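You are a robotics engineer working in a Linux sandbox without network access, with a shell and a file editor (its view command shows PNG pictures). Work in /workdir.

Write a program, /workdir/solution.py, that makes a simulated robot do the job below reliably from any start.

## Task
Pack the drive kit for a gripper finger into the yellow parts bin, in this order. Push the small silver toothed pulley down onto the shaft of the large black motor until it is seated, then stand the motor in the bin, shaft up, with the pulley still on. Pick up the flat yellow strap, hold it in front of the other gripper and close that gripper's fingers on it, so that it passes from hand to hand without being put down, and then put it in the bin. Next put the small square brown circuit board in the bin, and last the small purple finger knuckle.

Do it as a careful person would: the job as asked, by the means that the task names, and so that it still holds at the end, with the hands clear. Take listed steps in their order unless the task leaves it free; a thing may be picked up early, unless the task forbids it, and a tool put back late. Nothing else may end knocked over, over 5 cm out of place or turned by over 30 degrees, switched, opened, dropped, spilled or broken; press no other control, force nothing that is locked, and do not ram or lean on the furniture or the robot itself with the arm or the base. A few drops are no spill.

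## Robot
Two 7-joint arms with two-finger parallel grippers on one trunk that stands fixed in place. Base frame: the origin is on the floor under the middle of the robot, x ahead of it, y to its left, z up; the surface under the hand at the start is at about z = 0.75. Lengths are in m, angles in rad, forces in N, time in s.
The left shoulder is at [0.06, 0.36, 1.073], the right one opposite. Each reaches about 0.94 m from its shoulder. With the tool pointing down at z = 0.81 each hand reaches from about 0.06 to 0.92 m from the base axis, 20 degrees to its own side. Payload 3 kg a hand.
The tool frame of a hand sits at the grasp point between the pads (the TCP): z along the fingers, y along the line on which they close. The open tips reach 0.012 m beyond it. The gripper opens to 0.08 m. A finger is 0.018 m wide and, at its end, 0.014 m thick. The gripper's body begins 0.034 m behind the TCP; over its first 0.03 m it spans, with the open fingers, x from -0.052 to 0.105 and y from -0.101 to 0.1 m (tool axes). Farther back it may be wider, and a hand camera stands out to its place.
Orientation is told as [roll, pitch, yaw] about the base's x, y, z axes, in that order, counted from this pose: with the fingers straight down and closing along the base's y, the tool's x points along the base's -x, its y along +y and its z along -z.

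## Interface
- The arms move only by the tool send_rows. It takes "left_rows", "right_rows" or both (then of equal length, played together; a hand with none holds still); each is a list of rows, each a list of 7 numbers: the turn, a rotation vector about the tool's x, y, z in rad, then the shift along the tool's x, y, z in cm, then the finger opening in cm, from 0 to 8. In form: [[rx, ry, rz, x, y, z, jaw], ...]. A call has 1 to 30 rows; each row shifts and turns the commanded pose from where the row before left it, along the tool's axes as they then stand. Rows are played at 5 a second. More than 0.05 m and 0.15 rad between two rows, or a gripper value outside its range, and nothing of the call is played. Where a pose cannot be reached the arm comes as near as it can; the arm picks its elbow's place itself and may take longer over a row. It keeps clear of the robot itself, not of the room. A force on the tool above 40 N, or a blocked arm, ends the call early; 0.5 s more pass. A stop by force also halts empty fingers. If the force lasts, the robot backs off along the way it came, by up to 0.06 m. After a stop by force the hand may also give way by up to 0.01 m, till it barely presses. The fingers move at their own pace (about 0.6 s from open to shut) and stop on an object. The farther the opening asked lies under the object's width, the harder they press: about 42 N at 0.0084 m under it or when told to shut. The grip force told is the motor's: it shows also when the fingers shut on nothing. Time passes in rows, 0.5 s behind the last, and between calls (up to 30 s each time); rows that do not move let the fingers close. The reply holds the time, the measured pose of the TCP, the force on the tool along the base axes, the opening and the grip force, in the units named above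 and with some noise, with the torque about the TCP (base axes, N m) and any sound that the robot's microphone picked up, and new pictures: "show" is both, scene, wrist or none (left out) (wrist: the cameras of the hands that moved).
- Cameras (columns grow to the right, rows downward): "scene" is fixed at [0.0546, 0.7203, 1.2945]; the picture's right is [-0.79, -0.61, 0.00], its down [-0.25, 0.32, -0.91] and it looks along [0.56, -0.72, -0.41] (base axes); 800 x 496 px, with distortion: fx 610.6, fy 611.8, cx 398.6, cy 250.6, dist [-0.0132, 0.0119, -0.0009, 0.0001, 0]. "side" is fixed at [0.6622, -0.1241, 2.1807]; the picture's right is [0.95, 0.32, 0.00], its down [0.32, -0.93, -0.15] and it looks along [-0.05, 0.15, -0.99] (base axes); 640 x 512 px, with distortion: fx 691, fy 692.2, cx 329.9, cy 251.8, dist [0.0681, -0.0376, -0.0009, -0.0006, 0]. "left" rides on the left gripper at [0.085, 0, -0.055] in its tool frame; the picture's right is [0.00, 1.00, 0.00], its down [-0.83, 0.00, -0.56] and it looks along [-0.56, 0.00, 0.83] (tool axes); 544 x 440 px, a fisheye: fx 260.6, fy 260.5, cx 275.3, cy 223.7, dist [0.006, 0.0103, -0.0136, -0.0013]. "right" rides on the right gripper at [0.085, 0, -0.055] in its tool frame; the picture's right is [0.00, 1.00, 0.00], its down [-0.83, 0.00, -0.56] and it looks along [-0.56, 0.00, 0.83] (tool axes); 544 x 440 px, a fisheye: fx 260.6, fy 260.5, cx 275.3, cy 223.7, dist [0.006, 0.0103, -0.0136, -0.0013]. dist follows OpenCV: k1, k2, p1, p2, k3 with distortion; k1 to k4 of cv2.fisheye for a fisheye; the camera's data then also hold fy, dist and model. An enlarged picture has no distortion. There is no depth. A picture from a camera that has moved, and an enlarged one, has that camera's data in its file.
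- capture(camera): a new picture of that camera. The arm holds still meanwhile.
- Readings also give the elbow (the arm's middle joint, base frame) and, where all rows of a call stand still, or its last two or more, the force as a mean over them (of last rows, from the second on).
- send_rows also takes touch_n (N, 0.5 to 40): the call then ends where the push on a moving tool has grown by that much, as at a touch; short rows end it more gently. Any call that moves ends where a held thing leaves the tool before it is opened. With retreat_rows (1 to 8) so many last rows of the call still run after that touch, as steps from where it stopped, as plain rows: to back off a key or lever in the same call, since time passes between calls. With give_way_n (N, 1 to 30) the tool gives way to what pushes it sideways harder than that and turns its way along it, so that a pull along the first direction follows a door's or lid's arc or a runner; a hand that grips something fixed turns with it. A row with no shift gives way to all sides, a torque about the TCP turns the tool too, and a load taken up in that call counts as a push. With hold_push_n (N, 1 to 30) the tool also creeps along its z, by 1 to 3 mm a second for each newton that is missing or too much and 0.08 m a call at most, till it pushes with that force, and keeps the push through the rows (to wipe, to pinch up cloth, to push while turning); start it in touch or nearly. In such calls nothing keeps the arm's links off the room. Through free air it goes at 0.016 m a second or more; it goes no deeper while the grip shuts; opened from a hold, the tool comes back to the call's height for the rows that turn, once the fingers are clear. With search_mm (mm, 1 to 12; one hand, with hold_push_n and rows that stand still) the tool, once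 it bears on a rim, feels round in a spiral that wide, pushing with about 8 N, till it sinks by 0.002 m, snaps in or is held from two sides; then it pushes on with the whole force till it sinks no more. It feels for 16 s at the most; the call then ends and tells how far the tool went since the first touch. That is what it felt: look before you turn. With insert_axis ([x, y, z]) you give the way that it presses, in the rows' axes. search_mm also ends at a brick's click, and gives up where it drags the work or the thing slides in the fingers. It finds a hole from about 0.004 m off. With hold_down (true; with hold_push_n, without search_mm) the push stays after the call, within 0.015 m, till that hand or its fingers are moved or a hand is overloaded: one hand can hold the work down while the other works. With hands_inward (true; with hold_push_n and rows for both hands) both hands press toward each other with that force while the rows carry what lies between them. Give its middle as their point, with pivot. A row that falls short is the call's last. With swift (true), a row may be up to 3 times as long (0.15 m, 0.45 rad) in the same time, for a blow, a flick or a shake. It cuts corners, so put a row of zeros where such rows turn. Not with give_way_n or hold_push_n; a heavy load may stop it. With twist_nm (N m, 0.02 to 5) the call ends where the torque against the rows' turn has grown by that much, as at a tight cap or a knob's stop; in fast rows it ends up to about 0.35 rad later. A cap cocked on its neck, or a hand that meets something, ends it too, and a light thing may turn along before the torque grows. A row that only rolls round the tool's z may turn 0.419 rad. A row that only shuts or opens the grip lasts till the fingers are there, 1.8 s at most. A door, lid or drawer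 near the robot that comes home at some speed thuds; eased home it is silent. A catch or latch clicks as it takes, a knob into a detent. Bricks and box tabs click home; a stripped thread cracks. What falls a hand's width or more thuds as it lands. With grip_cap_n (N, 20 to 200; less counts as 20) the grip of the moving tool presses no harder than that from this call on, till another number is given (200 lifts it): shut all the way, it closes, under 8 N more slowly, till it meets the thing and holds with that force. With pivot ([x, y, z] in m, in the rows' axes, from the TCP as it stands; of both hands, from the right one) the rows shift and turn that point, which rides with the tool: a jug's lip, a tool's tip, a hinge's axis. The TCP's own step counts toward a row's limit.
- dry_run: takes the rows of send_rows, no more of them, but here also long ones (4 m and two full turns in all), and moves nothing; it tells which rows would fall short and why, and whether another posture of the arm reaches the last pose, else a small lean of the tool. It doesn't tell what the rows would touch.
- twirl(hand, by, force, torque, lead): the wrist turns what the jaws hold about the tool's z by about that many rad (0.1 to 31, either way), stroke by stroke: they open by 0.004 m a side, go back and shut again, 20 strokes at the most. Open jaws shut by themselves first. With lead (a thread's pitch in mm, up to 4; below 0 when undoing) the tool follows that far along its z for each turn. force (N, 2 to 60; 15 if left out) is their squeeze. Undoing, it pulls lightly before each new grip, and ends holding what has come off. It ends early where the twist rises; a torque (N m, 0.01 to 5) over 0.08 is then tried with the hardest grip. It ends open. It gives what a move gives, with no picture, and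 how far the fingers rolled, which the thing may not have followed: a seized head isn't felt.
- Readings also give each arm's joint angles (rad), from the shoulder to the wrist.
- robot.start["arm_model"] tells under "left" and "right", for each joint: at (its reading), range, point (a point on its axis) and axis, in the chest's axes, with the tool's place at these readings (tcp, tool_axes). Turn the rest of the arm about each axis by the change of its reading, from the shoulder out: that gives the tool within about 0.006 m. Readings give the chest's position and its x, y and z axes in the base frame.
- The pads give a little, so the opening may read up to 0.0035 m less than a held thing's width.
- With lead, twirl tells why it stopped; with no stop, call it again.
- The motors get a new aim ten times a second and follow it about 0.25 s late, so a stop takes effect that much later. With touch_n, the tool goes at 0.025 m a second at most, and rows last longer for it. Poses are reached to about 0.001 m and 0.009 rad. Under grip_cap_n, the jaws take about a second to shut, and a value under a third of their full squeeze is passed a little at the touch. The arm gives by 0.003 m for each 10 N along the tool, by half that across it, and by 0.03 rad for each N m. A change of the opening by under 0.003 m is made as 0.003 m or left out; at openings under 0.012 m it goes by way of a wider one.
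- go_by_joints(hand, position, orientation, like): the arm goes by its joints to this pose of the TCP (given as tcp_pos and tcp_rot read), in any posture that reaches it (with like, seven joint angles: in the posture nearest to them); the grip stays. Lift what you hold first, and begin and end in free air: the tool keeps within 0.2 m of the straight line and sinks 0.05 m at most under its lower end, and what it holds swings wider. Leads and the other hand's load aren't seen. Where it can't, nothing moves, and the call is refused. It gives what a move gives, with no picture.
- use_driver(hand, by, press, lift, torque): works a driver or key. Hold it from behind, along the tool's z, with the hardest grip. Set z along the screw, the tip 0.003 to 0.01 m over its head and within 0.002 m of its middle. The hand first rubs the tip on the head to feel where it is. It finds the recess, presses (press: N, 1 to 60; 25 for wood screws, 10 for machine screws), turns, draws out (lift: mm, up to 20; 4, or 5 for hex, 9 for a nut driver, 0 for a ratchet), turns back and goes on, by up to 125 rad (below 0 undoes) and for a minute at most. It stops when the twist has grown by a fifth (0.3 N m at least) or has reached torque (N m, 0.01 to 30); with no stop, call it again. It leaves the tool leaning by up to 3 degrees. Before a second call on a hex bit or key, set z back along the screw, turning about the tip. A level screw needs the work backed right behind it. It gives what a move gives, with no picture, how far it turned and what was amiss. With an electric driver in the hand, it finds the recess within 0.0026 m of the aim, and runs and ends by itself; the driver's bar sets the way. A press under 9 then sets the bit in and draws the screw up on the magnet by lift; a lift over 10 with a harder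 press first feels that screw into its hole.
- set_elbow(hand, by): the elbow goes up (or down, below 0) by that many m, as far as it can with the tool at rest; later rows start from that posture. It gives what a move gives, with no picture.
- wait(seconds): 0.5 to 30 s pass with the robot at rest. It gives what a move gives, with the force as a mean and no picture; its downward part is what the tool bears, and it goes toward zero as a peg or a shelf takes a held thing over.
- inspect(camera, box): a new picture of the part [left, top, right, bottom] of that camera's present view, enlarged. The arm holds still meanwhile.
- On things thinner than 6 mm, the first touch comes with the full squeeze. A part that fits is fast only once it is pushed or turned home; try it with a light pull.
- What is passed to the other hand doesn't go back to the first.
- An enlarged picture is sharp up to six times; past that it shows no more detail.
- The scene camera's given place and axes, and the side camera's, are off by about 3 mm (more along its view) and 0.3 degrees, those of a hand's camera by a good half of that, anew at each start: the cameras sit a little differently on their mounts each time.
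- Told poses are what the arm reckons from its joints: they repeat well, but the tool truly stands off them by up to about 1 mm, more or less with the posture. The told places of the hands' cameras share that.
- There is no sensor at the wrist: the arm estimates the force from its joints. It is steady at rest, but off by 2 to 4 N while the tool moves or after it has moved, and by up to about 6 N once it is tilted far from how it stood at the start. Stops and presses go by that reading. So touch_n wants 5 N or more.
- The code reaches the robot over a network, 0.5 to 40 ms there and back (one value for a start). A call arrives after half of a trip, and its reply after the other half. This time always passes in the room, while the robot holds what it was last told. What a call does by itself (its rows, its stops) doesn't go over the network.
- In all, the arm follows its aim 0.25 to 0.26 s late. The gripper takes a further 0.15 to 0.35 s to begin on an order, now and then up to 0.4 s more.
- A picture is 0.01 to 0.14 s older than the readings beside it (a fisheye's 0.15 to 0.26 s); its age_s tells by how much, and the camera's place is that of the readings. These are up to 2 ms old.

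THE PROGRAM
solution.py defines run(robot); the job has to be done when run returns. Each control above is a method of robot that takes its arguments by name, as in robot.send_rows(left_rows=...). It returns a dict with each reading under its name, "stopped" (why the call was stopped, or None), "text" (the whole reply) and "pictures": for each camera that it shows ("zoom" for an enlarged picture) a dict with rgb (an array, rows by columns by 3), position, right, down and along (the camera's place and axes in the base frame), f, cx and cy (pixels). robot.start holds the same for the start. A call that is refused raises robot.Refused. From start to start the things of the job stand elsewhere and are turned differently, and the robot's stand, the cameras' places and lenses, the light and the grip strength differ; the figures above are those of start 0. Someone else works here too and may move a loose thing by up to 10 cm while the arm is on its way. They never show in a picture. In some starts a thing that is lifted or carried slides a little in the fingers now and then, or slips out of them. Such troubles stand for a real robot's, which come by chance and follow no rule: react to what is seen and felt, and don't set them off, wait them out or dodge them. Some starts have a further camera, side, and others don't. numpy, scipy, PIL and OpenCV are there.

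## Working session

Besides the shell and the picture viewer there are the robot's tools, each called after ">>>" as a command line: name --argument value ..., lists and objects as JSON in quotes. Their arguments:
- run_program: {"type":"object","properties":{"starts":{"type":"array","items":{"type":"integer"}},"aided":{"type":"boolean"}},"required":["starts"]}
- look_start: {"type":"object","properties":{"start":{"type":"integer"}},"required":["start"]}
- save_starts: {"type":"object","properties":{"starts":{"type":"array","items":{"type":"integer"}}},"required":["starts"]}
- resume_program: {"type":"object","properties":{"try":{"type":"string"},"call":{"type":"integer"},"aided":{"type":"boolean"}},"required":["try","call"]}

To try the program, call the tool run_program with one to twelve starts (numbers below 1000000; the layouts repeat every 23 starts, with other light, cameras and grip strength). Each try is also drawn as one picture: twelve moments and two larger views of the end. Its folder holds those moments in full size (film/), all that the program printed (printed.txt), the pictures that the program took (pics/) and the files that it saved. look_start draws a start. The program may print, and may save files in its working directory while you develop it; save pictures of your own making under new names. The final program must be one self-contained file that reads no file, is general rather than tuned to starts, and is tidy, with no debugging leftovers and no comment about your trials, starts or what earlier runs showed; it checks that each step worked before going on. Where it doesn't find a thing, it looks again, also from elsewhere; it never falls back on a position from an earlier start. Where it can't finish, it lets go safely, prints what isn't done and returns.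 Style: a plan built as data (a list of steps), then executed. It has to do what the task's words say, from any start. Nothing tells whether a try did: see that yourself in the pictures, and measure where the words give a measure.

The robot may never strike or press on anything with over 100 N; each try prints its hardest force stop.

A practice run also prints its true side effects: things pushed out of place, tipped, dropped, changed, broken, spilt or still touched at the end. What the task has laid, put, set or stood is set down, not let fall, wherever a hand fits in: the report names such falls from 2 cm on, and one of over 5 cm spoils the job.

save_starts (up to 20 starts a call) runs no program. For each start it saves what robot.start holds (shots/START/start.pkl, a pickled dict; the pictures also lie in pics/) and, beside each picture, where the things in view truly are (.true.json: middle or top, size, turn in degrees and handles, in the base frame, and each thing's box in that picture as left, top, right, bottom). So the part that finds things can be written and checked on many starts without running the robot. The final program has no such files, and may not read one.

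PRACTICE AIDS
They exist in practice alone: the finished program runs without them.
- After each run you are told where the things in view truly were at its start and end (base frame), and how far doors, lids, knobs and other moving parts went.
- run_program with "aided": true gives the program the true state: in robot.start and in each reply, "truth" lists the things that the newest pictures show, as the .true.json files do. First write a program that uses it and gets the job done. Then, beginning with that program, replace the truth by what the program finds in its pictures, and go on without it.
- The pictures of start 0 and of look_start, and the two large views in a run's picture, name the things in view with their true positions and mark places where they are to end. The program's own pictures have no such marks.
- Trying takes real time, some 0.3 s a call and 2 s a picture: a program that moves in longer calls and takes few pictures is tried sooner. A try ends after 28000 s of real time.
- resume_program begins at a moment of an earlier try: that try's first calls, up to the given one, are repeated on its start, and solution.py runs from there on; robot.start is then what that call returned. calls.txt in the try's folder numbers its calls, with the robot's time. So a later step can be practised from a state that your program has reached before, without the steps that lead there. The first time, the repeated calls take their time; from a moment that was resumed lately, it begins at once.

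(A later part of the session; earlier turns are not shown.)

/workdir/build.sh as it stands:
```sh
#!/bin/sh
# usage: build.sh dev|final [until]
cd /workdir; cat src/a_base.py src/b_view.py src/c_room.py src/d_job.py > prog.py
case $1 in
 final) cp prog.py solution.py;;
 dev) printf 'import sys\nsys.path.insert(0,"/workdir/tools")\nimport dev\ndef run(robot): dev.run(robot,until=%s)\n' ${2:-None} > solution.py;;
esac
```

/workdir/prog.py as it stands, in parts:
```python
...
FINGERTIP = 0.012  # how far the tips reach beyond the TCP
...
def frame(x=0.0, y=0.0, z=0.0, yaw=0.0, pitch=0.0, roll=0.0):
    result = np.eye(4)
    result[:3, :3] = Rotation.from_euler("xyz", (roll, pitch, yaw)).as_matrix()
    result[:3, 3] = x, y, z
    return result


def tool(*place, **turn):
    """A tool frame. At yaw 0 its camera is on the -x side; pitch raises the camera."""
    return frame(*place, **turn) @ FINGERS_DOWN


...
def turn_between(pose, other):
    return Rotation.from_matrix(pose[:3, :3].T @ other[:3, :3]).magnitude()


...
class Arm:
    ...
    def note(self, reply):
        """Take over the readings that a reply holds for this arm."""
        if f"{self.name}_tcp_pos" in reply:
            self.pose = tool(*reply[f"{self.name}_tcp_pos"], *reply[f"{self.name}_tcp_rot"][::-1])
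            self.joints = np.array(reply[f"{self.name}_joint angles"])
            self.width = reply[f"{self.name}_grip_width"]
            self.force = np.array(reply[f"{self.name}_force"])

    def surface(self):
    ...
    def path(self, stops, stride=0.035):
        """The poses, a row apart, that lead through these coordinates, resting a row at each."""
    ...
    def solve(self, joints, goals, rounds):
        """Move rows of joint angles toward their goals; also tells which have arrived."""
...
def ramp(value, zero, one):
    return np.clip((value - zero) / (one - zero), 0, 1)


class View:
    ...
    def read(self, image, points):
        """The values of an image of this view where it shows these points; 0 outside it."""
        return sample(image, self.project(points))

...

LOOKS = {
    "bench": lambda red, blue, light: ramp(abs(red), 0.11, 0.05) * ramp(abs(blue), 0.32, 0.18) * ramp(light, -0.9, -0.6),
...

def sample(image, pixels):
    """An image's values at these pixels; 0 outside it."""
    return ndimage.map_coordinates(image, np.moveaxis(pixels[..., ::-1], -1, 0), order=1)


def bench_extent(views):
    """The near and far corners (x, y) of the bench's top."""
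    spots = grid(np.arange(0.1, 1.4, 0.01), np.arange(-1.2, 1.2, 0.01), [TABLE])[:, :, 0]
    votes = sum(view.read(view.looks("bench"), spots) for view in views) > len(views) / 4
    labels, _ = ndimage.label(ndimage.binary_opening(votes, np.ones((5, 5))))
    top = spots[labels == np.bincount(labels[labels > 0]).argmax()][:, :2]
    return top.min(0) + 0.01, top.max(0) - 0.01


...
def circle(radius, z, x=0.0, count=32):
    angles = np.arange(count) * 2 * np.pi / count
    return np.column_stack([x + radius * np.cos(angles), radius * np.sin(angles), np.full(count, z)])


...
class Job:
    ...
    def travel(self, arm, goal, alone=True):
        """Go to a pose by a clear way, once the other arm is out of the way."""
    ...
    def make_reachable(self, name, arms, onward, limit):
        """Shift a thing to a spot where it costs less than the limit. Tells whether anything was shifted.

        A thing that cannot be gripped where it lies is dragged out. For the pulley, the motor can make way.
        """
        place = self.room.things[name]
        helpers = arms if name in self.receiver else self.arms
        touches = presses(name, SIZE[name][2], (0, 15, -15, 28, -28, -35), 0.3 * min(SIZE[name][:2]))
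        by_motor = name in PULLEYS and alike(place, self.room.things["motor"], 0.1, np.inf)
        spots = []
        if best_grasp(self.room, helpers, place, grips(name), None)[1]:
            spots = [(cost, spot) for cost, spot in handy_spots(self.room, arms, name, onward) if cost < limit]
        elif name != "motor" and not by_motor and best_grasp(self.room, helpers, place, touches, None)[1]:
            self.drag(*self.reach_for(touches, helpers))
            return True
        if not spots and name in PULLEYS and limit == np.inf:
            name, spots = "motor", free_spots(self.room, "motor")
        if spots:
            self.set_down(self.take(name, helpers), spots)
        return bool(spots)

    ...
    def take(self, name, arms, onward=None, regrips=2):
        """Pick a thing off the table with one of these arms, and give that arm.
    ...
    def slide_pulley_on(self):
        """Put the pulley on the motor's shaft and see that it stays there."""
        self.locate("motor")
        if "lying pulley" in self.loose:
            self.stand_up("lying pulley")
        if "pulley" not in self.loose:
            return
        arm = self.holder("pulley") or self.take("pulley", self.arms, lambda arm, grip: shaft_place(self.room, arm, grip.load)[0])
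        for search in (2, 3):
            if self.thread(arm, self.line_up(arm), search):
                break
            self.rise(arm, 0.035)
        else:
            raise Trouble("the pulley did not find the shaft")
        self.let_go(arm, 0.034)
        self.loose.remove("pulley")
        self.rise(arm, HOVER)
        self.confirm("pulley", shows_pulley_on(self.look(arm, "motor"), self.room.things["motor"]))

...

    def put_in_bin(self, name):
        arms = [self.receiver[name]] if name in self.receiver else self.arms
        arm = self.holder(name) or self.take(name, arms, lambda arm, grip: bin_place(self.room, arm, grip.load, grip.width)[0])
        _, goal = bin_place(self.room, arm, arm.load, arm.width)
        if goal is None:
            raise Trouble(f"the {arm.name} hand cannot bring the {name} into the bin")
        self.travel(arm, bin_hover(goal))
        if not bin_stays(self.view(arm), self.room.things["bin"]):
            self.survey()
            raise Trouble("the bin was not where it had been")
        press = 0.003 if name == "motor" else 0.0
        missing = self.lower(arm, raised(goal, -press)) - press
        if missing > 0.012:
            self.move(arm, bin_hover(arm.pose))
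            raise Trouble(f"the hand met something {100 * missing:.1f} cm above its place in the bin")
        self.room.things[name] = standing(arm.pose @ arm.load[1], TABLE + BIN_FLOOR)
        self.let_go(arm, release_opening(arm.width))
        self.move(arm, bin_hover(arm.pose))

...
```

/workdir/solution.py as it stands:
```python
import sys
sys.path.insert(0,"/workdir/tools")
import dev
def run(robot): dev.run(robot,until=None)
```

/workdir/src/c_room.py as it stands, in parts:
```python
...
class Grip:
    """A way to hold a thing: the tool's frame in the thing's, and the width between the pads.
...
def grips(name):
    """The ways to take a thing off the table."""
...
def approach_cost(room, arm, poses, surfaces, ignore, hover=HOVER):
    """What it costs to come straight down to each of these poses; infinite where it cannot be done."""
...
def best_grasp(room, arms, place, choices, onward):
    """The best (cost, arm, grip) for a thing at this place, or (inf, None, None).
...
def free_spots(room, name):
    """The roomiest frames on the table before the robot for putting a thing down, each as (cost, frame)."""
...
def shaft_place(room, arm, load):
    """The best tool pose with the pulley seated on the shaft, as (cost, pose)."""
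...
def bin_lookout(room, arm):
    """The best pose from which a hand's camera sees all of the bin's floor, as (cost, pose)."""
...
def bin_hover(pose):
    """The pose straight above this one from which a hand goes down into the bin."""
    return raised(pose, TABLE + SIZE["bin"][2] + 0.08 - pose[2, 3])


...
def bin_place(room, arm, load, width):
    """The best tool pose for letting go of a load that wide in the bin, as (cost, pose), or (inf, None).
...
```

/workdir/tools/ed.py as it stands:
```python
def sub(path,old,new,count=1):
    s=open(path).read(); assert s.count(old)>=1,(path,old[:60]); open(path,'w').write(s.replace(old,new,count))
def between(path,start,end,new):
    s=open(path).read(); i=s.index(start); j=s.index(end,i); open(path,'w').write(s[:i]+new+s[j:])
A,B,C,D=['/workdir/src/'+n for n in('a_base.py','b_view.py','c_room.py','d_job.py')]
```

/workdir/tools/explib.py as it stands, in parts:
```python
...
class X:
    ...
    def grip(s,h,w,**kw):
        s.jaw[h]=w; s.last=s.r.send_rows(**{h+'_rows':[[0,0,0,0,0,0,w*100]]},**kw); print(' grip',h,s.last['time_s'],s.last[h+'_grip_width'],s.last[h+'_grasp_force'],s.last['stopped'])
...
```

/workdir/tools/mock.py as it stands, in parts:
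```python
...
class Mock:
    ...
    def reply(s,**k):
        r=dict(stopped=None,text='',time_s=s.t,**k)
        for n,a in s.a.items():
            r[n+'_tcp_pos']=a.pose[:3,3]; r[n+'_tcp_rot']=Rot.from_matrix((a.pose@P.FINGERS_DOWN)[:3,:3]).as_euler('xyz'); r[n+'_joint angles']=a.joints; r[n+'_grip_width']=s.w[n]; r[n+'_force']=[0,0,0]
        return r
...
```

>>> run_program --starts '[326,329,336,337,402]' --aided true

```text
start 326: the program ran to its end; ended at 779 s after 415 calls; force stops 0; side effects: none; picture: runs/026_start326/film.png
truly, at the start (base frame, m): large stepper motor shaft middle [0.556, -0.133, 0.809], turned to -0.0 degrees (shut 0.0, open 360.0); large stepper motor middle [0.553, -0.136, 0.775], turned -130.0 degrees; spares bin top [0.645, 0.244, 0.754], turned 31.0 degrees; yellow motor strap middle [0.596, -0.025, 0.752], turned 8.0 degrees; parts bin middle [0.645, 0.244, 0.812], turned 31.0 degrees; brown prototype board middle [0.71, -0.117, 0.752], turned -122.0 degrees; small purple finger knuckle middle [0.442, 0.053, 0.756], turned -135.0 degrees; boom forearm middle [0.667, -0.408, 1.056], turned to 0.0 degrees (shut 0.0, open 25.0); boom signal wire middle [0.685, -0.333, 0.98]; boom servo wire middle [0.697, -0.338, 0.966]; boom upper link middle [0.662, -0.439, 0.987], turned to -0.0 degrees (shut 0.0, open 20.0); boom video cable middle [0.731, -0.344, 0.98]; camera head lead middle [0.776, -0.312, 1.01]; camera head middle [0.793, -0.264, 1.034], turned to 0.0 degrees (shut 0.0, open 40.0); press lever middle [0.766, 0.53, 1.031], turned to -0.0 degrees (shut 0.0, open 125.0); lens focus ring middle [0.822, -0.227, 1.041], turned to 0.0 degrees (shut 0.0, open 120.0)
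truly, at the end (base frame, m): large stepper motor shaft middle [0.63, 0.222, 0.813], turned to 1.7 degrees (shut 0.0, open 360.0); large stepper motor middle [0.628, 0.226, 0.779], turned 122.0 degrees; spares bin top [0.645, 0.244, 0.754], turned 31.0 degrees; yellow motor strap middle [0.687, 0.197, 0.756], turned -147.0 degrees; parts bin middle [0.645, 0.244, 0.812], turned 31.0 degrees; brown prototype board middle [0.707, 0.212, 0.76], turned 118.0 degrees; small purple finger knuckle middle [0.703, 0.21, 0.768], turned 32.0 degrees; bottle cap middle [0.46, -0.7, 0.966], turned 90.0 degrees; boom forearm middle [0.667, -0.408, 1.056], turned to 0.0 degrees (shut 0.0, open 25.0); boom upper link middle [0.662, -0.439, 0.987], turned to -0.0 degrees (shut 0.0, open 20.0); water bottle middle [0.46, -0.7, 0.854], turned 90.0 degrees; boom signal wire middle [0.685, -0.333, 0.98]; boom servo wire middle [0.697, -0.338, 0.966]; boom video cable middle [0.731, -0.344, 0.98]; press lever middle [0.766, 0.53, 1.031], turned to -0.0 degrees (shut 0.0, open 125.0)
truly, parts that move: large stepper motor shaft turns from 0 (shut) to 360 (open) degrees: -0 at the start, -0 to 1.7 on the way, 1.7 at the end; boom forearm turns from 0 (shut) to 25 (open) degrees: 0 at the start, 0 to 0 on the way, 0 at the end; boom upper link turns from 0 (shut) to 20 (open) degrees: -0 at the start, -0 to -0 on the way, -0 at the end; camera head turns from 0 (shut) to 40 (open) degrees: 0 at the start, 0 to 0 on the way, 0 at the end; press lever turns from 0 (shut) to 125 (open) degrees: -0 at the start, -0 to -0 on the way, -0 at the end; lens focus ring turns from 0 (shut) to 120 (open) degrees: 0 at the start, 0 to 0 on the way, 0 at the end; boom turntable turns from 0 (shut) to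 20 (open) degrees: -0 at the start, -0 to -0 on the way, -0 at the end; parts scale tare button slides from 0 (shut) to 2 (open) mm: -0 at the start, -0 to -0 on the way, -0 at the end
TOPPLED {'name': 'toothed pulley', 'centre': [0.729, -0.023, 0.758], 'size': [0.018, 0.017, 0.016], 'yaw': 74.0, 'tilt': 180, 'foot_top_z': [0.75, 0.766]}
#91 slide the pulley onto the motor's shaft: the pulley was upside down
#138 slide the pulley onto the motor's shaft: the pulley has been turned over
#204 SHIFT lying pulley True inf
#358 SHIFT board True 1.9
#415 sim 779s real 1039s cpu 139s 345MB

start 329: the program ran to its end; ended at 656 s after 374 calls; force stops 0; side effects: none; picture: runs/026_start329/film.png
truly, at the start (base frame, m): large stepper motor shaft middle [0.599, -0.124, 0.809], turned to -0.0 degrees (shut 0.0, open 360.0); large stepper motor middle [0.598, -0.12, 0.775], turned 106.0 degrees; spares bin top [0.649, 0.22, 0.754], turned -84.0 degrees; yellow motor strap middle [0.48, -0.141, 0.752], turned 145.0 degrees; parts bin middle [0.649, 0.22, 0.812], turned -84.0 degrees; brown prototype board middle [0.615, 0.011, 0.752], turned -131.0 degrees; small purple finger knuckle middle [0.576, 0.379, 0.756], turned 80.0 degrees; boom signal wire middle [0.685, -0.283, 0.98]; camera head middle [0.793, -0.214, 1.034], turned to 0.0 degrees (shut 0.0, open 40.0); boom servo wire middle [0.697, -0.288, 0.966]; boom forearm middle [0.667, -0.358, 1.056], turned to 0.0 degrees (shut 0.0, open 25.0); camera head lead middle [0.776, -0.262, 1.01]; boom video cable middle [0.731, -0.294, 0.98]; lens focus ring middle [0.822, -0.177, 1.041], turned to 0.0 degrees (shut 0.0, open 120.0); boom upper link middle [0.662, -0.389, 0.987], turned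 to -0.0 degrees (shut 0.0, open 20.0); boom turntable middle [0.707, -0.299, 0.852], turned to -0.0 degrees (shut 0.0, open 20.0)
truly, at the end (base frame, m): large stepper motor shaft middle [0.635, 0.242, 0.813], turned to 0.1 degrees (shut 0.0, open 360.0); large stepper motor middle [0.639, 0.243, 0.779], turned 6.0 degrees; spares bin top [0.649, 0.22, 0.754], turned -84.0 degrees; yellow motor strap middle [0.586, 0.204, 0.756], turned 96.0 degrees; parts bin middle [0.649, 0.22, 0.812], turned -84.0 degrees; brown prototype board middle [0.596, 0.175, 0.76], turned 1.0 degrees; small purple finger knuckle middle [0.588, 0.162, 0.768], turned -82.0 degrees; bottle cap middle [0.46, -0.65, 0.966], turned 90.0 degrees; boom forearm middle [0.667, -0.358, 1.056], turned to 0.0 degrees (shut 0.0, open 25.0); boom upper link middle [0.662, -0.389, 0.987], turned to -0.0 degrees (shut 0.0, open 20.0); water bottle middle [0.46, -0.65, 0.854], turned 90.0 degrees; boom signal wire middle [0.685, -0.283, 0.98]; boom servo wire middle [0.697, -0.288, 0.966]; boom video cable middle [0.731, -0.294, 0.98]
truly, parts that move: large stepper motor shaft turns from 0 (shut) to 360 (open) degrees: -0 at the start, -0 to 0.1 on the way, 0.1 at the end; camera head turns from 0 (shut) to 40 (open) degrees: 0 at the start, 0 to 0 on the way, 0 at the end; boom forearm turns from 0 (shut) to 25 (open) degrees: 0 at the start, 0 to 0 on the way, 0 at the end; lens focus ring turns from 0 (shut) to 120 (open) degrees: 0 at the start, 0 to 0 on the way, 0 at the end; boom upper link turns from 0 (shut) to 20 (open) degrees: -0 at the start, -0 to -0 on the way, -0 at the end; boom turntable turns from 0 (shut) to 20 (open) degrees: -0 at the start, -0 to -0 on the way, -0 at the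 end; press lever turns from 0 (shut) to 125 (open) degrees: -0 at the start, -0 to -0 on the way, -0 at the end; press ram slides from 0 (shut) to 34 (open) mm: 0 at the start, 0 to 0 on the way, 0 at the end
TOPPLED {'name': 'toothed pulley', 'centre': [0.492, -0.046, 0.758], 'size': [0.018, 0.017, 0.016], 'yaw': -91.0, 'tilt': 180, 'foot_top_z': [0.75, 0.766]}
#93 slide the pulley onto the motor's shaft: the pulley was upside down
#141 slide the pulley onto the motor's shaft: the pulley has been turned over
#374 sim 656s real 892s cpu 108s 339MB

start 336: the program ran to its end; ended at 433 s after 227 calls; force stops 0; side effects: none; picture: runs/026_start336/film.png
truly, at the start (base frame, m): large stepper motor shaft middle [0.646, -0.359, 0.809], turned to -0.0 degrees (shut 0.0, open 360.0); large stepper motor middle [0.643, -0.356, 0.775], turned 136.0 degrees; spares bin top [0.756, 0.159, 0.754], turned -92.0 degrees; yellow motor strap middle [0.613, -0.225, 0.752], turned -88.0 degrees; parts bin middle [0.756, 0.159, 0.812], turned -92.0 degrees; brown prototype board middle [0.464, -0.111, 0.752], turned 116.0 degrees; small purple finger knuckle middle [0.652, 0.015, 0.756], turned 113.0 degrees; boom forearm middle [0.717, -0.458, 1.056], turned to 0.0 degrees (shut 0.0, open 25.0); boom signal wire middle [0.735, -0.383, 0.98]; boom upper link middle [0.712, -0.489, 0.987], turned to -0.0 degrees (shut 0.0, open 20.0); boom servo wire middle [0.747, -0.388, 0.966]; boom video cable middle [0.781, -0.394, 0.98]; camera head lead middle [0.826, -0.362, 1.01]; camera head middle [0.843, -0.313, 1.034], turned to 0.0 degrees (shut 0.0, open 40.0); boom turntable middle [0.757, -0.399, 0.852], turned to -0.0 degrees (shut 0.0, open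 20.0); lens focus ring middle [0.872, -0.277, 1.041], turned to 0.0 degrees (shut 0.0, open 120.0)
truly, at the end (base frame, m): large stepper motor shaft middle [0.747, 0.184, 0.813], turned to 0.1 degrees (shut 0.0, open 360.0); large stepper motor middle [0.751, 0.184, 0.779], turned -2.0 degrees; spares bin top [0.756, 0.159, 0.754], turned -92.0 degrees; yellow motor strap middle [0.692, 0.152, 0.756], turned -92.0 degrees; parts bin middle [0.756, 0.159, 0.812], turned -92.0 degrees; brown prototype board middle [0.709, 0.127, 0.759], turned -12.0 degrees; small purple finger knuckle middle [0.666, 0.136, 0.761], turned 88.0 degrees; bottle cap middle [0.51, -0.75, 0.966], turned 90.0 degrees; boom forearm middle [0.717, -0.458, 1.056], turned to 0.0 degrees (shut 0.0, open 25.0); boom upper link middle [0.712, -0.489, 0.987], turned to -0.0 degrees (shut 0.0, open 20.0); boom signal wire middle [0.735, -0.383, 0.98]; water bottle middle [0.51, -0.75, 0.854], turned 90.0 degrees; boom servo wire middle [0.747, -0.388, 0.966]
truly, parts that move: large stepper motor shaft turns from 0 (shut) to 360 (open) degrees: -0 at the start, -0 to 0.1 on the way, 0.1 at the end; boom forearm turns from 0 (shut) to 25 (open) degrees: 0 at the start, 0 to 0 on the way, 0 at the end; boom upper link turns from 0 (shut) to 20 (open) degrees: -0 at the start, -0 to -0 on the way, -0 at the end; camera head turns from 0 (shut) to 40 (open) degrees: 0 at the start, 0 to 0 on the way, 0 at the end; boom turntable turns from 0 (shut) to 20 (open) degrees: -0 at the start, -0 to -0 on the way, -0 at the end; lens focus ring turns from 0 (shut) to 120 (open) degrees: 0 at the start, 0 to 0 on the way, 0 at the end; press lever turns from 0 (shut) to 125 (open) degrees: -0 at the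 start, -0 to -0 on the way, -0 at the end; press ram slides from 0 (shut) to 34 (open) mm: 0 at the start, 0 to 0 on the way, 0 at the end
#99 SHIFT motor True inf
#198 SHIFT knuckle False 1.0
#221 knuckle is at [0.666, 0.136, 0.761] 88.0 90 was [0.699, 0.134, 0.788]
#227 sim 433s real 636s cpu 76s 312MB

start 337: the program ran to its end; ended at 491 s after 278 calls; force stops 0; side effects: none; picture: runs/026_start337/film.png
truly, at the start (base frame, m): large stepper motor shaft middle [0.578, -0.16, 0.809], turned to -0.0 degrees (shut 0.0, open 360.0); large stepper motor middle [0.578, -0.156, 0.775], turned 91.0 degrees; spares bin top [0.651, 0.06, 0.754], turned -19.0 degrees; yellow motor strap middle [0.47, -0.176, 0.752], turned -5.0 degrees; parts bin middle [0.651, 0.06, 0.812], turned -19.0 degrees; brown prototype board middle [0.537, -0.234, 0.752], turned -48.0 degrees; small purple finger knuckle middle [0.571, 0.354, 0.756], turned 36.0 degrees; boom forearm middle [0.667, -0.458, 1.056], turned to 0.0 degrees (shut 0.0, open 25.0); boom signal wire middle [0.685, -0.383, 0.98]; boom servo wire middle [0.697, -0.388, 0.966]; boom video cable middle [0.731, -0.394, 0.98]; camera head middle [0.793, -0.314, 1.034], turned to 0.0 degrees (shut 0.0, open 40.0); boom upper link middle [0.662, -0.489, 0.987], turned to -0.0 degrees (shut 0.0, open 20.0); camera head lead middle [0.776, -0.362, 1.01]; lens focus ring middle [0.822, -0.277, 1.041], turned to 0.0 degrees (shut 0.0, open 120.0); boom turntable middle [0.707, -0.399, 0.852], turned to -0.0 degrees (shut 0.0, open 20.0)
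truly, at the end (base frame, m): large stepper motor shaft middle [0.623, 0.056, 0.813], turned to 0.0 degrees (shut 0.0, open 360.0); large stepper motor middle [0.627, 0.054, 0.779], turned -20.0 degrees; spares bin top [0.651, 0.06, 0.754], turned -19.0 degrees; yellow motor strap middle [0.638, -0.006, 0.756], turned 161.0 degrees; parts bin middle [0.651, 0.06, 0.812], turned -19.0 degrees; brown prototype board middle [0.66, 0.004, 0.759], turned 75.0 degrees; small purple finger knuckle middle [0.652, -0.033, 0.76], turned 172.0 degrees; boom forearm middle [0.667, -0.458, 1.056], turned to 0.0 degrees (shut 0.0, open 25.0); boom upper link middle [0.662, -0.489, 0.987], turned to -0.0 degrees (shut 0.0, open 20.0); bottle cap middle [0.46, -0.75, 0.966], turned 90.0 degrees; boom signal wire middle [0.685, -0.383, 0.98]; boom servo wire middle [0.697, -0.388, 0.966]; boom video cable middle [0.731, -0.394, 0.98]; water bottle middle [0.46, -0.75, 0.854], turned 90.0 degrees; press lever middle [0.766, 0.48, 1.031], turned to -0.0 degrees (shut 0.0, open 125.0)
truly, parts that move: large stepper motor shaft turns from 0 (shut) to 360 (open) degrees: -0 at the start, -0 to -0 on the way, 0 at the end; boom forearm turns from 0 (shut) to 25 (open) degrees: 0 at the start, 0 to 0 on the way, 0 at the end; camera head turns from 0 (shut) to 40 (open) degrees: 0 at the start, 0 to 0 on the way, 0 at the end; boom upper link turns from 0 (shut) to 20 (open) degrees: -0 at the start, -0 to -0 on the way, -0 at the end; lens focus ring turns from 0 (shut) to 120 (open) degrees: 0 at the start, 0 to 0 on the way, 0 at the end; boom turntable turns from 0 (shut) to 20 (open) degrees: -0 at the start, -0 to -0 on the way, -0 at the end; press lever turns from 0 (shut) to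 125 (open) degrees: -0 at the start, -0 to -0 on the way, -0 at the end; press ram slides from 0 (shut) to 34 (open) mm: 0 at the start, 0 to 0 on the way, 0 at the end
#59 SHIFT pulley True inf
#173 board is at [0.5, -0.309, 0.752] -51.0 0 was [0.537, -0.234, 0.752]
#177 put the circuit board in the bin: the fingers missed the board
#271 knuckle is at [0.652, -0.033, 0.76] 172.0 180 was [0.659, -0.007, 0.784]
#278 sim 491s real 706s cpu 79s 337MB

start 402: the program ran to its end; ended at 808 s after 461 calls; force stops 0; side effects: perfboard was dropped, not set down; brown prototype board was let fall 17 cm into its place; picture: runs/026_start402/film.png
truly, at the start (base frame, m): large stepper motor shaft middle [0.596, -0.206, 0.809], turned to -0.0 degrees (shut 0.0, open 360.0); large stepper motor middle [0.6, -0.206, 0.775], turned 3.0 degrees; spares bin top [0.676, 0.311, 0.754], turned 100.0 degrees; yellow motor strap middle [0.652, 0.113, 0.752], turned 106.0 degrees; parts bin middle [0.676, 0.311, 0.812], turned 100.0 degrees; brown prototype board middle [0.401, 0.117, 0.752], turned -132.0 degrees; small purple finger knuckle middle [0.594, 0.111, 0.756], turned -143.0 degrees; boom forearm middle [0.667, -0.358, 1.056], turned to 0.0 degrees (shut 0.0, open 25.0); boom signal wire middle [0.685, -0.283, 0.98]; boom servo wire middle [0.697, -0.288, 0.966]; boom upper link middle [0.662, -0.389, 0.987], turned to -0.0 degrees (shut 0.0, open 20.0); boom video cable middle [0.731, -0.294, 0.98]; camera head lead middle [0.776, -0.262, 1.01]; camera head middle [0.793, -0.214, 1.034], turned to 0.0 degrees (shut 0.0, open 40.0); lens focus ring middle [0.822, -0.177, 1.041], turned to 0.0 degrees (shut 0.0, open 120.0); boom turntable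 middle [0.707, -0.299, 0.852], turned to -0.0 degrees (shut 0.0, open 20.0)
truly, at the end (base frame, m): large stepper motor shaft middle [0.684, 0.337, 0.813], turned to 0.1 degrees (shut 0.0, open 360.0); large stepper motor middle [0.685, 0.332, 0.779], turned -80.0 degrees; spares bin top [0.676, 0.311, 0.754], turned 100.0 degrees; yellow motor strap middle [0.742, 0.314, 0.756], turned 101.0 degrees; parts bin middle [0.676, 0.311, 0.812], turned 100.0 degrees; brown prototype board middle [0.649, 0.269, 0.756], turned 61.0 degrees; small purple finger knuckle middle [0.771, 0.277, 0.76], turned 63.0 degrees; bottle cap middle [0.46, -0.65, 0.966], turned 90.0 degrees; boom forearm middle [0.667, -0.358, 1.056], turned to 0.0 degrees (shut 0.0, open 25.0); boom upper link middle [0.662, -0.389, 0.987], turned to -0.0 degrees (shut 0.0, open 20.0); water bottle middle [0.46, -0.65, 0.854], turned 90.0 degrees; boom signal wire middle [0.685, -0.283, 0.98]; boom servo wire middle [0.697, -0.288, 0.966]; boom video cable middle [0.731, -0.294, 0.98]
truly, parts that move: large stepper motor shaft turns from 0 (shut) to 360 (open) degrees: -0 at the start, -0 to 0.1 on the way, 0.1 at the end; boom forearm turns from 0 (shut) to 25 (open) degrees: 0 at the start, 0 to 0 on the way, 0 at the end; boom upper link turns from 0 (shut) to 20 (open) degrees: -0 at the start, -0 to -0 on the way, -0 at the end; camera head turns from 0 (shut) to 40 (open) degrees: 0 at the start, 0 to 0 on the way, 0 at the end; lens focus ring turns from 0 (shut) to 120 (open) degrees: 0 at the start, 0 to 0 on the way, 0 at the end; boom turntable turns from 0 (shut) to 20 (open) degrees: -0 at the start, -0 to -0 on the way, -0 at the end; press lever turns from 0 (shut) to 125 (open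) degrees: -0 at the start, -0 to -0 on the way, -0 at the end; press ram slides from 0 (shut) to 34 (open) mm: 0 at the start, 0 to 0 on the way, 0 at the end
#95 DROP motor [ 0.621 -0.033  0.965]
#96 the held thing left the tool (injected)
#97 stand the motor in the bin: the motor slipped out of the left hand
#180 DROP strap [ 0.519 -0.009  0.971]
#181 the held thing left the tool (injected)
#182 pass the strap from hand to hand: the strap slipped out of the right hand
#244 SHIFT strap True 4.3
#304 DROP board [0.653 0.237 0.964]
#305 the held thing left the tool (injected)
#306 put the circuit board in the bin: the board slipped out of the left hand
#348 survey found only ['bin', 'knuckle', 'motor', 'strap']
#370 DROP knuckle [0.674 0.209 0.964]
#371 the held thing left the tool (injected)
#372 put the knuckle in the bin: the knuckle slipped out of the left hand
#424 knuckle is at [0.687, 0.141, 0.756] -30.0 0 was [0.673, 0.198, 0.756]
#425 DRAG knuckle [0.672 0.198] -> [0.684 0.139] pitch -28 [0.687, 0.14, 0.756]
#425 SHIFT knuckle True inf
#448 knuckle is at [0.771, 0.277, 0.76] 63.0 0 was [0.753, 0.281, 0.777]
#453 sim 808s real 1083s cpu 124s 368MB
```

```bash
cd /workdir && awk 'length>120{print FILENAME":"FNR": "length": "$0}' src/*.py; python - <<'EOF'
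import ast,re,collections
src=open('/workdir/prog.py').read(); t=ast.parse(src)
names=set()
for n in ast.walk(t):
    if isinstance(n,(ast.FunctionDef,ast.ClassDef)): names.add(n.name)
    if isinstance(n,ast.Name) and isinstance(n.ctx,ast.Store): names.add(n.id)
    if isinstance(n,ast.Attribute) and isinstance(n.ctx,ast.Store): names.add(n.attr)
loads=collections.Counter()
for n in ast.walk(t):
    if isinstance(n,ast.Name) and isinstance(n.ctx,ast.Load): loads[n.id]+=1
    if isinstance(n,ast.Attribute) and isinstance(n.ctx,ast.Load): loads[n.attr]+=1
print([n for n in names if not loads[n]])
for f in ast.walk(t):
    if isinstance(f,ast.FunctionDef):
        st={n.id for n in ast.walk(f) if isinstance(n,ast.Name) and isinstance(n.ctx,ast.Store)}|{a.arg for a in f.args.args}
        ld={n.id for n in ast.walk(f) if isinstance(n,ast.Name) and isinstance(n.ctx,ast.Load)}
        u=st-ld-{'_','self'}
        if u: print(f.name,u)
EOF
```

```text
src/a_base.py:274: 126:             step = (effect @ np.linalg.solve(effect.transpose(0, 2, 1) @ effect + 1e-4 * np.eye(6), error[..., None]))[..., 0]
src/b_view.py:23: 122:         red, green, blue = np.log(cv2.GaussianBlur(picture["rgb"].astype(np.float32), (0, 0), 0.7) + 4).transpose(2, 0, 1)
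src/b_view.py:58: 121:     "bench": lambda red, blue, light: ramp(abs(red), 0.11, 0.05) * ramp(abs(blue), 0.32, 0.18) * ramp(light, -0.9, -0.6),
src/b_view.py:59: 128:     "shaded bench": lambda red, blue, light: ramp(abs(red), 0.15, 0.07) * ramp(abs(blue), 0.45, 0.25) * ramp(light, -1.3, -0.9),
src/b_view.py:102: 124: STRAP = np.vstack([circle(0.004, z, x) + (0, y, 0) for x in (-0.043, 0.043) for y in (-0.0047, 0.0047) for z in (0, 0.004)])
src/b_view.py:153: 124:         inner, ring_own, ring_bare = [cv2.filter2D(image, -1, mask / np.float32(mask.sum()), borderType=cv2.BORDER_CONSTANT)
src/c_room.py:168: 130:         self.pose = frame(yaw=yaw) @ tool(-shift, 0, height + FINGERTIP * np.cos(pitch) + 0.009 * abs(np.sin(pitch)), pitch=pitch)
src/c_room.py:199: 132:             + [Grip(name, *side, 0, shift, pitch, 1.5 + 10 * abs(shift)) for side in sides for shift in plain for pitch in pitches])
src/c_room.py:279: 123:     return [(0.3 * cost + best_grasp(room, arms, spot, choices, onward)[0], spot) for cost, spot in free_spots(room, name)]
src/c_room.py:310: 125:     costs += [turn_between(arm.pose, pose) + 10 * np.linalg.norm((arm.pose - pose)[:3, 3]).round(1) + 0.1 * (i % len(stands))
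src/c_room.py:377: 124:         extra = approach_cost(room, arm, [poses[i]], [whole], tuple(room.things), (bin_hover(poses[i]) - poses[i])[2, 3])[0]
src/d_job.py:365: 130:         arm = self.holder("pulley") or self.take("pulley", self.arms, lambda arm, grip: shaft_place(self.room, arm, grip.load)[0])
src/d_job.py:405: 122:             reach = {arm: best_grasp(self.room, [arm], self.room.things[name], grips(name), None)[0] for arm in self.arms}
src/d_job.py:442: 127:         arm = self.holder(name) or self.take(name, arms, lambda arm, grip: bin_place(self.room, arm, grip.load, grip.width)[0])
src/d_job.py:461: 123:         (_, lookout), arm = min(((bin_lookout(self.room, arm), arm) for arm in self.arms), key=lambda option: option[0][0])
['hand_over', 'pack', 'press_pulley', '_', 'slide_pulley_on', '__init__', 'run']
```

```bash
cd /workdir && grep -n "\.force" src/*.py tools/*.py | head; cat > /tmp/e.py <<'EOF'
import sys; sys.path.insert(0,'/workdir/tools')
from ed import *
sub(A,'''            self.force = np.array(reply[f"{self.name}_force"])
''','')
sub(A,'''            step = (effect @ np.linalg.solve(effect.transpose(0, 2, 1) @ effect + 1e-4 * np.eye(6), error[..., None]))[..., 0]
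''','''            damped = effect.transpose(0, 2, 1) @ effect + 1e-4 * np.eye(6)
            step = (effect @ np.linalg.solve(damped, error[..., None]))[..., 0]
''')
sub(B,'''        red, green, blue = np.log(cv2.GaussianBlur(picture["rgb"].astype(np.float32), (0, 0), 0.7) + 4).transpose(2, 0, 1)
''','''        smooth = cv2.GaussianBlur(picture["rgb"].astype(np.float32), (0, 0), 0.7)
        red, green, blue = np.log(smooth + 4).transpose(2, 0, 1)
''')
between(B,'LOOKS = {','def sample','''# Each look by a pixel's redness, blueness and lightness: logarithms, all 0 on the bare bench.
LOOKS = {
    "bench": lambda r, b, light: ramp(abs(r), 0.11, 0.05) * ramp(abs(b), 0.32, 0.18) * ramp(light, -0.9, -0.6),
    "shaded bench": lambda r, b, light: ramp(abs(r), 0.15, 0.07) * ramp(abs(b), 0.45, 0.25) * ramp(light, -1.3, -0.9),
    "yellow": lambda r, b, light: ramp(b, -0.15, -0.5) * ramp(abs(r), 0.25, 0.15) * ramp(light, -1.7, -1.2),
    "brown": lambda r, b, light: ramp(r, 0.035, 0.095) * ramp(b, 0.25, 0.1) * ramp(b, -0.6, -0.4),
    "purple": lambda r, b, light: ramp(b, 0.1, 0.45) * ramp(r + 0.2 * b, -0.1, 0.0),
    "grey": lambda r, b, light: ramp(r, -0.05, -0.19) * ramp(b, -0.05, 0.1),
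    "silver": lambda r, b, light: ramp(r, -0.05, -0.19) * ramp(b, -0.05, 0.1) * ramp(light, -1.0, -0.6),
    "bright": lambda r, b, light: light / 0.6,
    "dark": lambda r, b, light: -light / 0.6,
}


''')
sub(B,'''STRAP = np.vstack([circle(0.004, z, x) + (0, y, 0) for x in (-0.043, 0.043) for y in (-0.0047, 0.0047) for z in (0, 0.004)])
''','''STRAP = np.vstack([circle(0.004, z, x) + (0, y, 0)
                   for x in (-0.043, 0.043) for y in (-0.0047, 0.0047) for z in (0, 0.004)])
''')
sub(B,'''        inner, ring_own, ring_bare = [cv2.filter2D(image, -1, mask / np.float32(mask.sum()), borderType=cv2.BORDER_CONSTANT)
                                      for image, mask in ((own, shape), (own, ring), (around, ring))]
        scores.append((inner - ring_own) * (0.3 + 0.7 * ring_bare))
''','''        scores.append((mean_under(shape, own) - mean_under(ring, own)) * (0.3 + 0.7 * mean_under(ring, around)))
''')
sub(B,'''def bench_extent(views):''','''def mean_under(mask, image):
    """For each pixel, an image's mean under a mask that is centred there."""
    return cv2.filter2D(image, -1, mask / np.float32(mask.sum()), borderType=cv2.BORDER_CONSTANT)


def bench_extent(views):''')
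sub(C,'''        self.pose = frame(yaw=yaw) @ tool(-shift, 0, height + FINGERTIP * np.cos(pitch) + 0.009 * abs(np.sin(pitch)), pitch=pitch)
''','''        overhang = FINGERTIP * np.cos(pitch) + 0.009 * abs(np.sin(pitch))
        self.pose = frame(yaw=yaw) @ tool(-shift, 0, height + overhang, pitch=pitch)
''')
sub(C,'''            + [Grip(name, *side, 0, shift, pitch, 1.5 + 10 * abs(shift)) for side in sides for shift in plain for pitch in pitches])
''','''            + [Grip(name, *side, 0, shift, pitch, 1.5 + 10 * abs(shift))
               for side in sides for shift in plain for pitch in pitches])
''')
sub(C,'''    return [(0.3 * cost + best_grasp(room, arms, spot, choices, onward)[0], spot) for cost, spot in free_spots(room, name)]
''','''    return [(0.3 * cost + best_grasp(room, arms, spot, choices, onward)[0], spot)
            for cost, spot in free_spots(room, name)]
''')
sub(C,'''    costs += [turn_between(arm.pose, pose) + 10 * np.linalg.norm((arm.pose - pose)[:3, 3]).round(1) + 0.1 * (i % len(stands))
              for i, pose in enumerate(poses)]
''','''    costs += [turn_between(arm.pose, pose) + 10 * np.linalg.norm((arm.pose - pose)[:3, 3]).round(1) for pose in poses]
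    costs += 0.1 * (np.arange(len(poses)) % len(stands))
''')
sub(C,'''        extra = approach_cost(room, arm, [poses[i]], [whole], tuple(room.things), (bin_hover(poses[i]) - poses[i])[2, 3])[0]
''','''        descent = (bin_hover(poses[i]) - poses[i])[2, 3]
        extra = approach_cost(room, arm, [poses[i]], [whole], tuple(room.things), descent)[0]
''')
sub(D,'''        """Put the pulley on the motor's shaft and see that it stays there."""
''','''        """Put the pulley on the motor's shaft and see that it stays there."""
        def onward(arm, grip):
            return shaft_place(self.room, arm, grip.load)[0]

''')
sub(D,'''self.take("pulley", self.arms, lambda arm, grip: shaft_place(self.room, arm, grip.load)[0])''','''self.take("pulley", self.arms, onward)''')
sub(D,'''            reach = {arm: best_grasp(self.room, [arm], self.room.things[name], grips(name), None)[0] for arm in self.arms}
''','''            place = self.room.things[name]
            reach = {arm: best_grasp(self.room, [arm], place, grips(name), None)[0] for arm in self.arms}
''')
sub(D,'''    def put_in_bin(self, name):
''','''    def put_in_bin(self, name):
        """Take a thing, unless it is held already, lower it into the bin and let go of it."""
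        def onward(arm, grip):
            return bin_place(self.room, arm, grip.load, grip.width)[0]

''')
sub(D,'''self.take(name, arms, lambda arm, grip: bin_place(self.room, arm, grip.load, grip.width)[0])''','''self.take(name, arms, onward)''')
sub(D,'''        (_, lookout), arm = min(((bin_lookout(self.room, arm), arm) for arm in self.arms), key=lambda option: option[0][0])
        self.travel(arm, lookout)
''','''        lookouts = {arm: bin_lookout(self.room, arm) for arm in self.arms}
        arm = min(self.arms, key=lambda arm: lookouts[arm][0])
        self.travel(arm, lookouts[arm][1])
''')
EOF
python /tmp/e.py && ./build.sh final && awk 'length>120{print FILENAME":"FNR": "length": "$0}' solution.py; python -c "import solution" && wc solution.py && grep -n "#" solution.py | cut -c1-170; grep -rh "slipped out" runs/*/full.txt runs/*/printed.txt 2>/dev/null | sed 's/.*: the/the/' | sort | uniq -c
```

```text
src/a_base.py:216:            self.force = np.array(reply[f"{self.name}_force"])
tools/clr.py:11:            if min(h,l)<float(sys.argv[2]) or np.linalg.norm(a.force[:2])>6: print(e['n'],round(e['t']),a.name,e['rows'],a.pose[:3,3],f'hand {h*1000:.0f} arm {l*1000:.0f}',a.force,a.joints.round(1))
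tools/g2.py:17:            j.move(a,P.raised(g,.003),P.raised(e,.003),P.raised(e,-press)); t,c1=truth(); o+=['|',c1,t.get('tilt'),a.force]
 1565  9500 77832 solution.py
41:PULLEYS = ("pulley", "lying pulley")  # it is one of the two: on its hub, or on its side after a fall
43:BIN_FRONT = 0.072      # height of the low wall, at the bin's -y end
44:PLATE_TOP = 0.0492     # the motor's grey face
45:BOSS_RADIUS = 0.0134   # the bright disc round the motor's shaft
47:SEAT = 0.052           # height of the pulley's foot when it is home
50:# The room that each thing takes, as boxes (low corner, high corner).
63:FINGERTIP = 0.012  # how far the tips reach beyond the TCP
65:HOVER = 0.10       # height over a grasp from which the hand looks and descends
66:LOW = 0.04         # height at which a thing is shifted about on the bench
67:SHALLOW = 0.003    # a thing that lies less deep between the pads is gripped anew
68:DETOUR = 2.5       # cost of shifting a thing on the bench before it is taken for good
69:ROOMY = 0.025      # clearance wanted in free travel
70:TIGHT = 0.005      # least clearance accepted close to things
72:# Survey poses (x, |y|, z, yaw, pitch; in degrees), mirrored for the two hands.
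75:ELSEWHERE = (-0.03, 0.05, 0, -20, 0)  # added to them in every second survey
76:PARK = (0.34, 0.46, 1.12)             # (x, |y|, z) of an idle hand
77:HOLD = (0.11, 0.20, 1.05)             # the same for one with a load, x counted from the bench's edge
78:MEETING = (0.11, 0, 1.02)             # where a thing passes from hand to hand, x counted likewise
85:# ---------------------------------------------------------------- geometry
164:    prism([(-0.020, -0.034), (0.020, -0.034), (0.032, -0.100), (-0.032, -0.100)], (-0.104, 0.104)),  # body
165:    block((-0.054, -0.018, -0.095), (-0.025, 0.018, -0.047)),                                        # its box
166:    prism([(0.099, -0.048), (0.114, -0.070), (0.092, -0.085), (0.076, -0.063)], (-0.014, 0.014)),    # camera
167:    prism([(0.028, -0.093), (0.088, -0.068), (0.088, -0.079), (0.028, -0.104)], (-0.005, 0.005)),    # its stalk
168:    block((-0.014, -0.104, -0.127), (0.014, 0.104, -0.100)),                                         # connector
169:    block((-0.044, -0.092, -0.155), (0.044, 0.092, -0.108)),                                         # flange
170:    block((-0.042, -0.042, -0.260), (0.042, 0.042, -0.160)),                                         # last joint
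189:# ---------------------------------------------------------------- the arms
309:# ---------------------------------------------------------------- pictures
311:FINGER_ROW = 285                # in a hand camera's whole picture, the fingers hide what is below this row
312:BODY_EDGE = (0.02, 0, -0.032)   # in the tool's frame: past this edge the gripper's body hides a load
366:# Each look by a pixel's redness, blueness and lightness: logarithms, all 0 on the bare bench.
399:# ---------------------------------------------------------------- finding things
415:TOPPLED = frame(0.008, 0, 0.00885, pitch=-np.pi / 2)  # the pulley's frame in a lying one's: its teeth are toward -x
421:# The outlines by which a thing is measured on the bench: points whose hull shows in a picture, and the look inside it.
431:# The edges by which it is measured between the fingers, whatever lies behind it.
460:        own = ramp(own, 0.65, 0.9)  # its tall walls overlap only where it truly stands
528:    if name == "board":  # so nearly square that the guess may be a quarter turn off
576:# The outline that a finger's dark pad shows to the hand's camera, with the jaws wide open.
661:# ---------------------------------------------------------------- the room
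673:        self.bumps = []  # where a fingertip met something that the pictures had not shown
719:        # What is left is real if it hides bench from several views, and stands on it or hides it from many.
809:# ---------------------------------------------------------------- choosing grasps and places
812:ROCKING = about((-0.009, 0, FINGERTIP), frame(pitch=ROCK))  # the hand leans over a corner of its fingertips
813:TIPPED = frame(z=0.0107, pitch=np.radians(68)) @ frame(z=-0.00885)  # a lying pulley, raised till it settles on its hub
1047:# ---------------------------------------------------------------- the job
1057:        self.loose = set(SIZE) - {"lying pulley"}  # what is to be sought on the bench
1068:    # ------------------------------------------------------------ moving
1162:    # ------------------------------------------------------------ looking
1251:    # ------------------------------------------------------------ taking and putting
1355:    # ------------------------------------------------------------ the pulley
1442:    # ------------------------------------------------------------ from hand to hand
1488:    # ------------------------------------------------------------ the bin
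     27 the board slipped out of the left hand
      8 the board slipped out of the right hand
     10 the knuckle slipped out of the left hand
      2 the knuckle slipped out of the right hand
     29 the motor slipped out of the left hand
     10 the motor slipped out of the right hand
      5 the pulley slipped out of the left hand
     14 the pulley slipped out of the right hand
      2 the strap slipped out of the left hand
     18 the strap slipped out of the right hand
```

```bash
cd /workdir && cp solution.py v/cand_027.py && rm -rf v/src_027 && cp -r src v/src_027 && for d in runs/*; do f=$d/full.txt; [ -f $f ] || f=$d/printed.txt; n=$(grep -c "motor slipped" $f 2>/dev/null); [ "${n:-0}" -gt 0 ] && echo "$(basename $d) $n $(grep -c DROP $f) $(grep -c 'NOT done' $f)"; done; ls runs | wc -l
```

```text
013_start68 1 0 1
019_start52 1 0 0
021_start208 1 0 0
022_start305 1 0 0
022_start307 1 0 0
023_start400 2 4 1
023_start401 1 3 0
023_start402 1 3 1
023_start403 1 2 0
023_start404 1 1 1
023_start405 1 5 1
023_start406 1 4 0
023_start407 1 4 0
025_start400 1 4 0
025_start402 1 4 1
025_start405 3 2 1
026_start402 1 4 0
93
```

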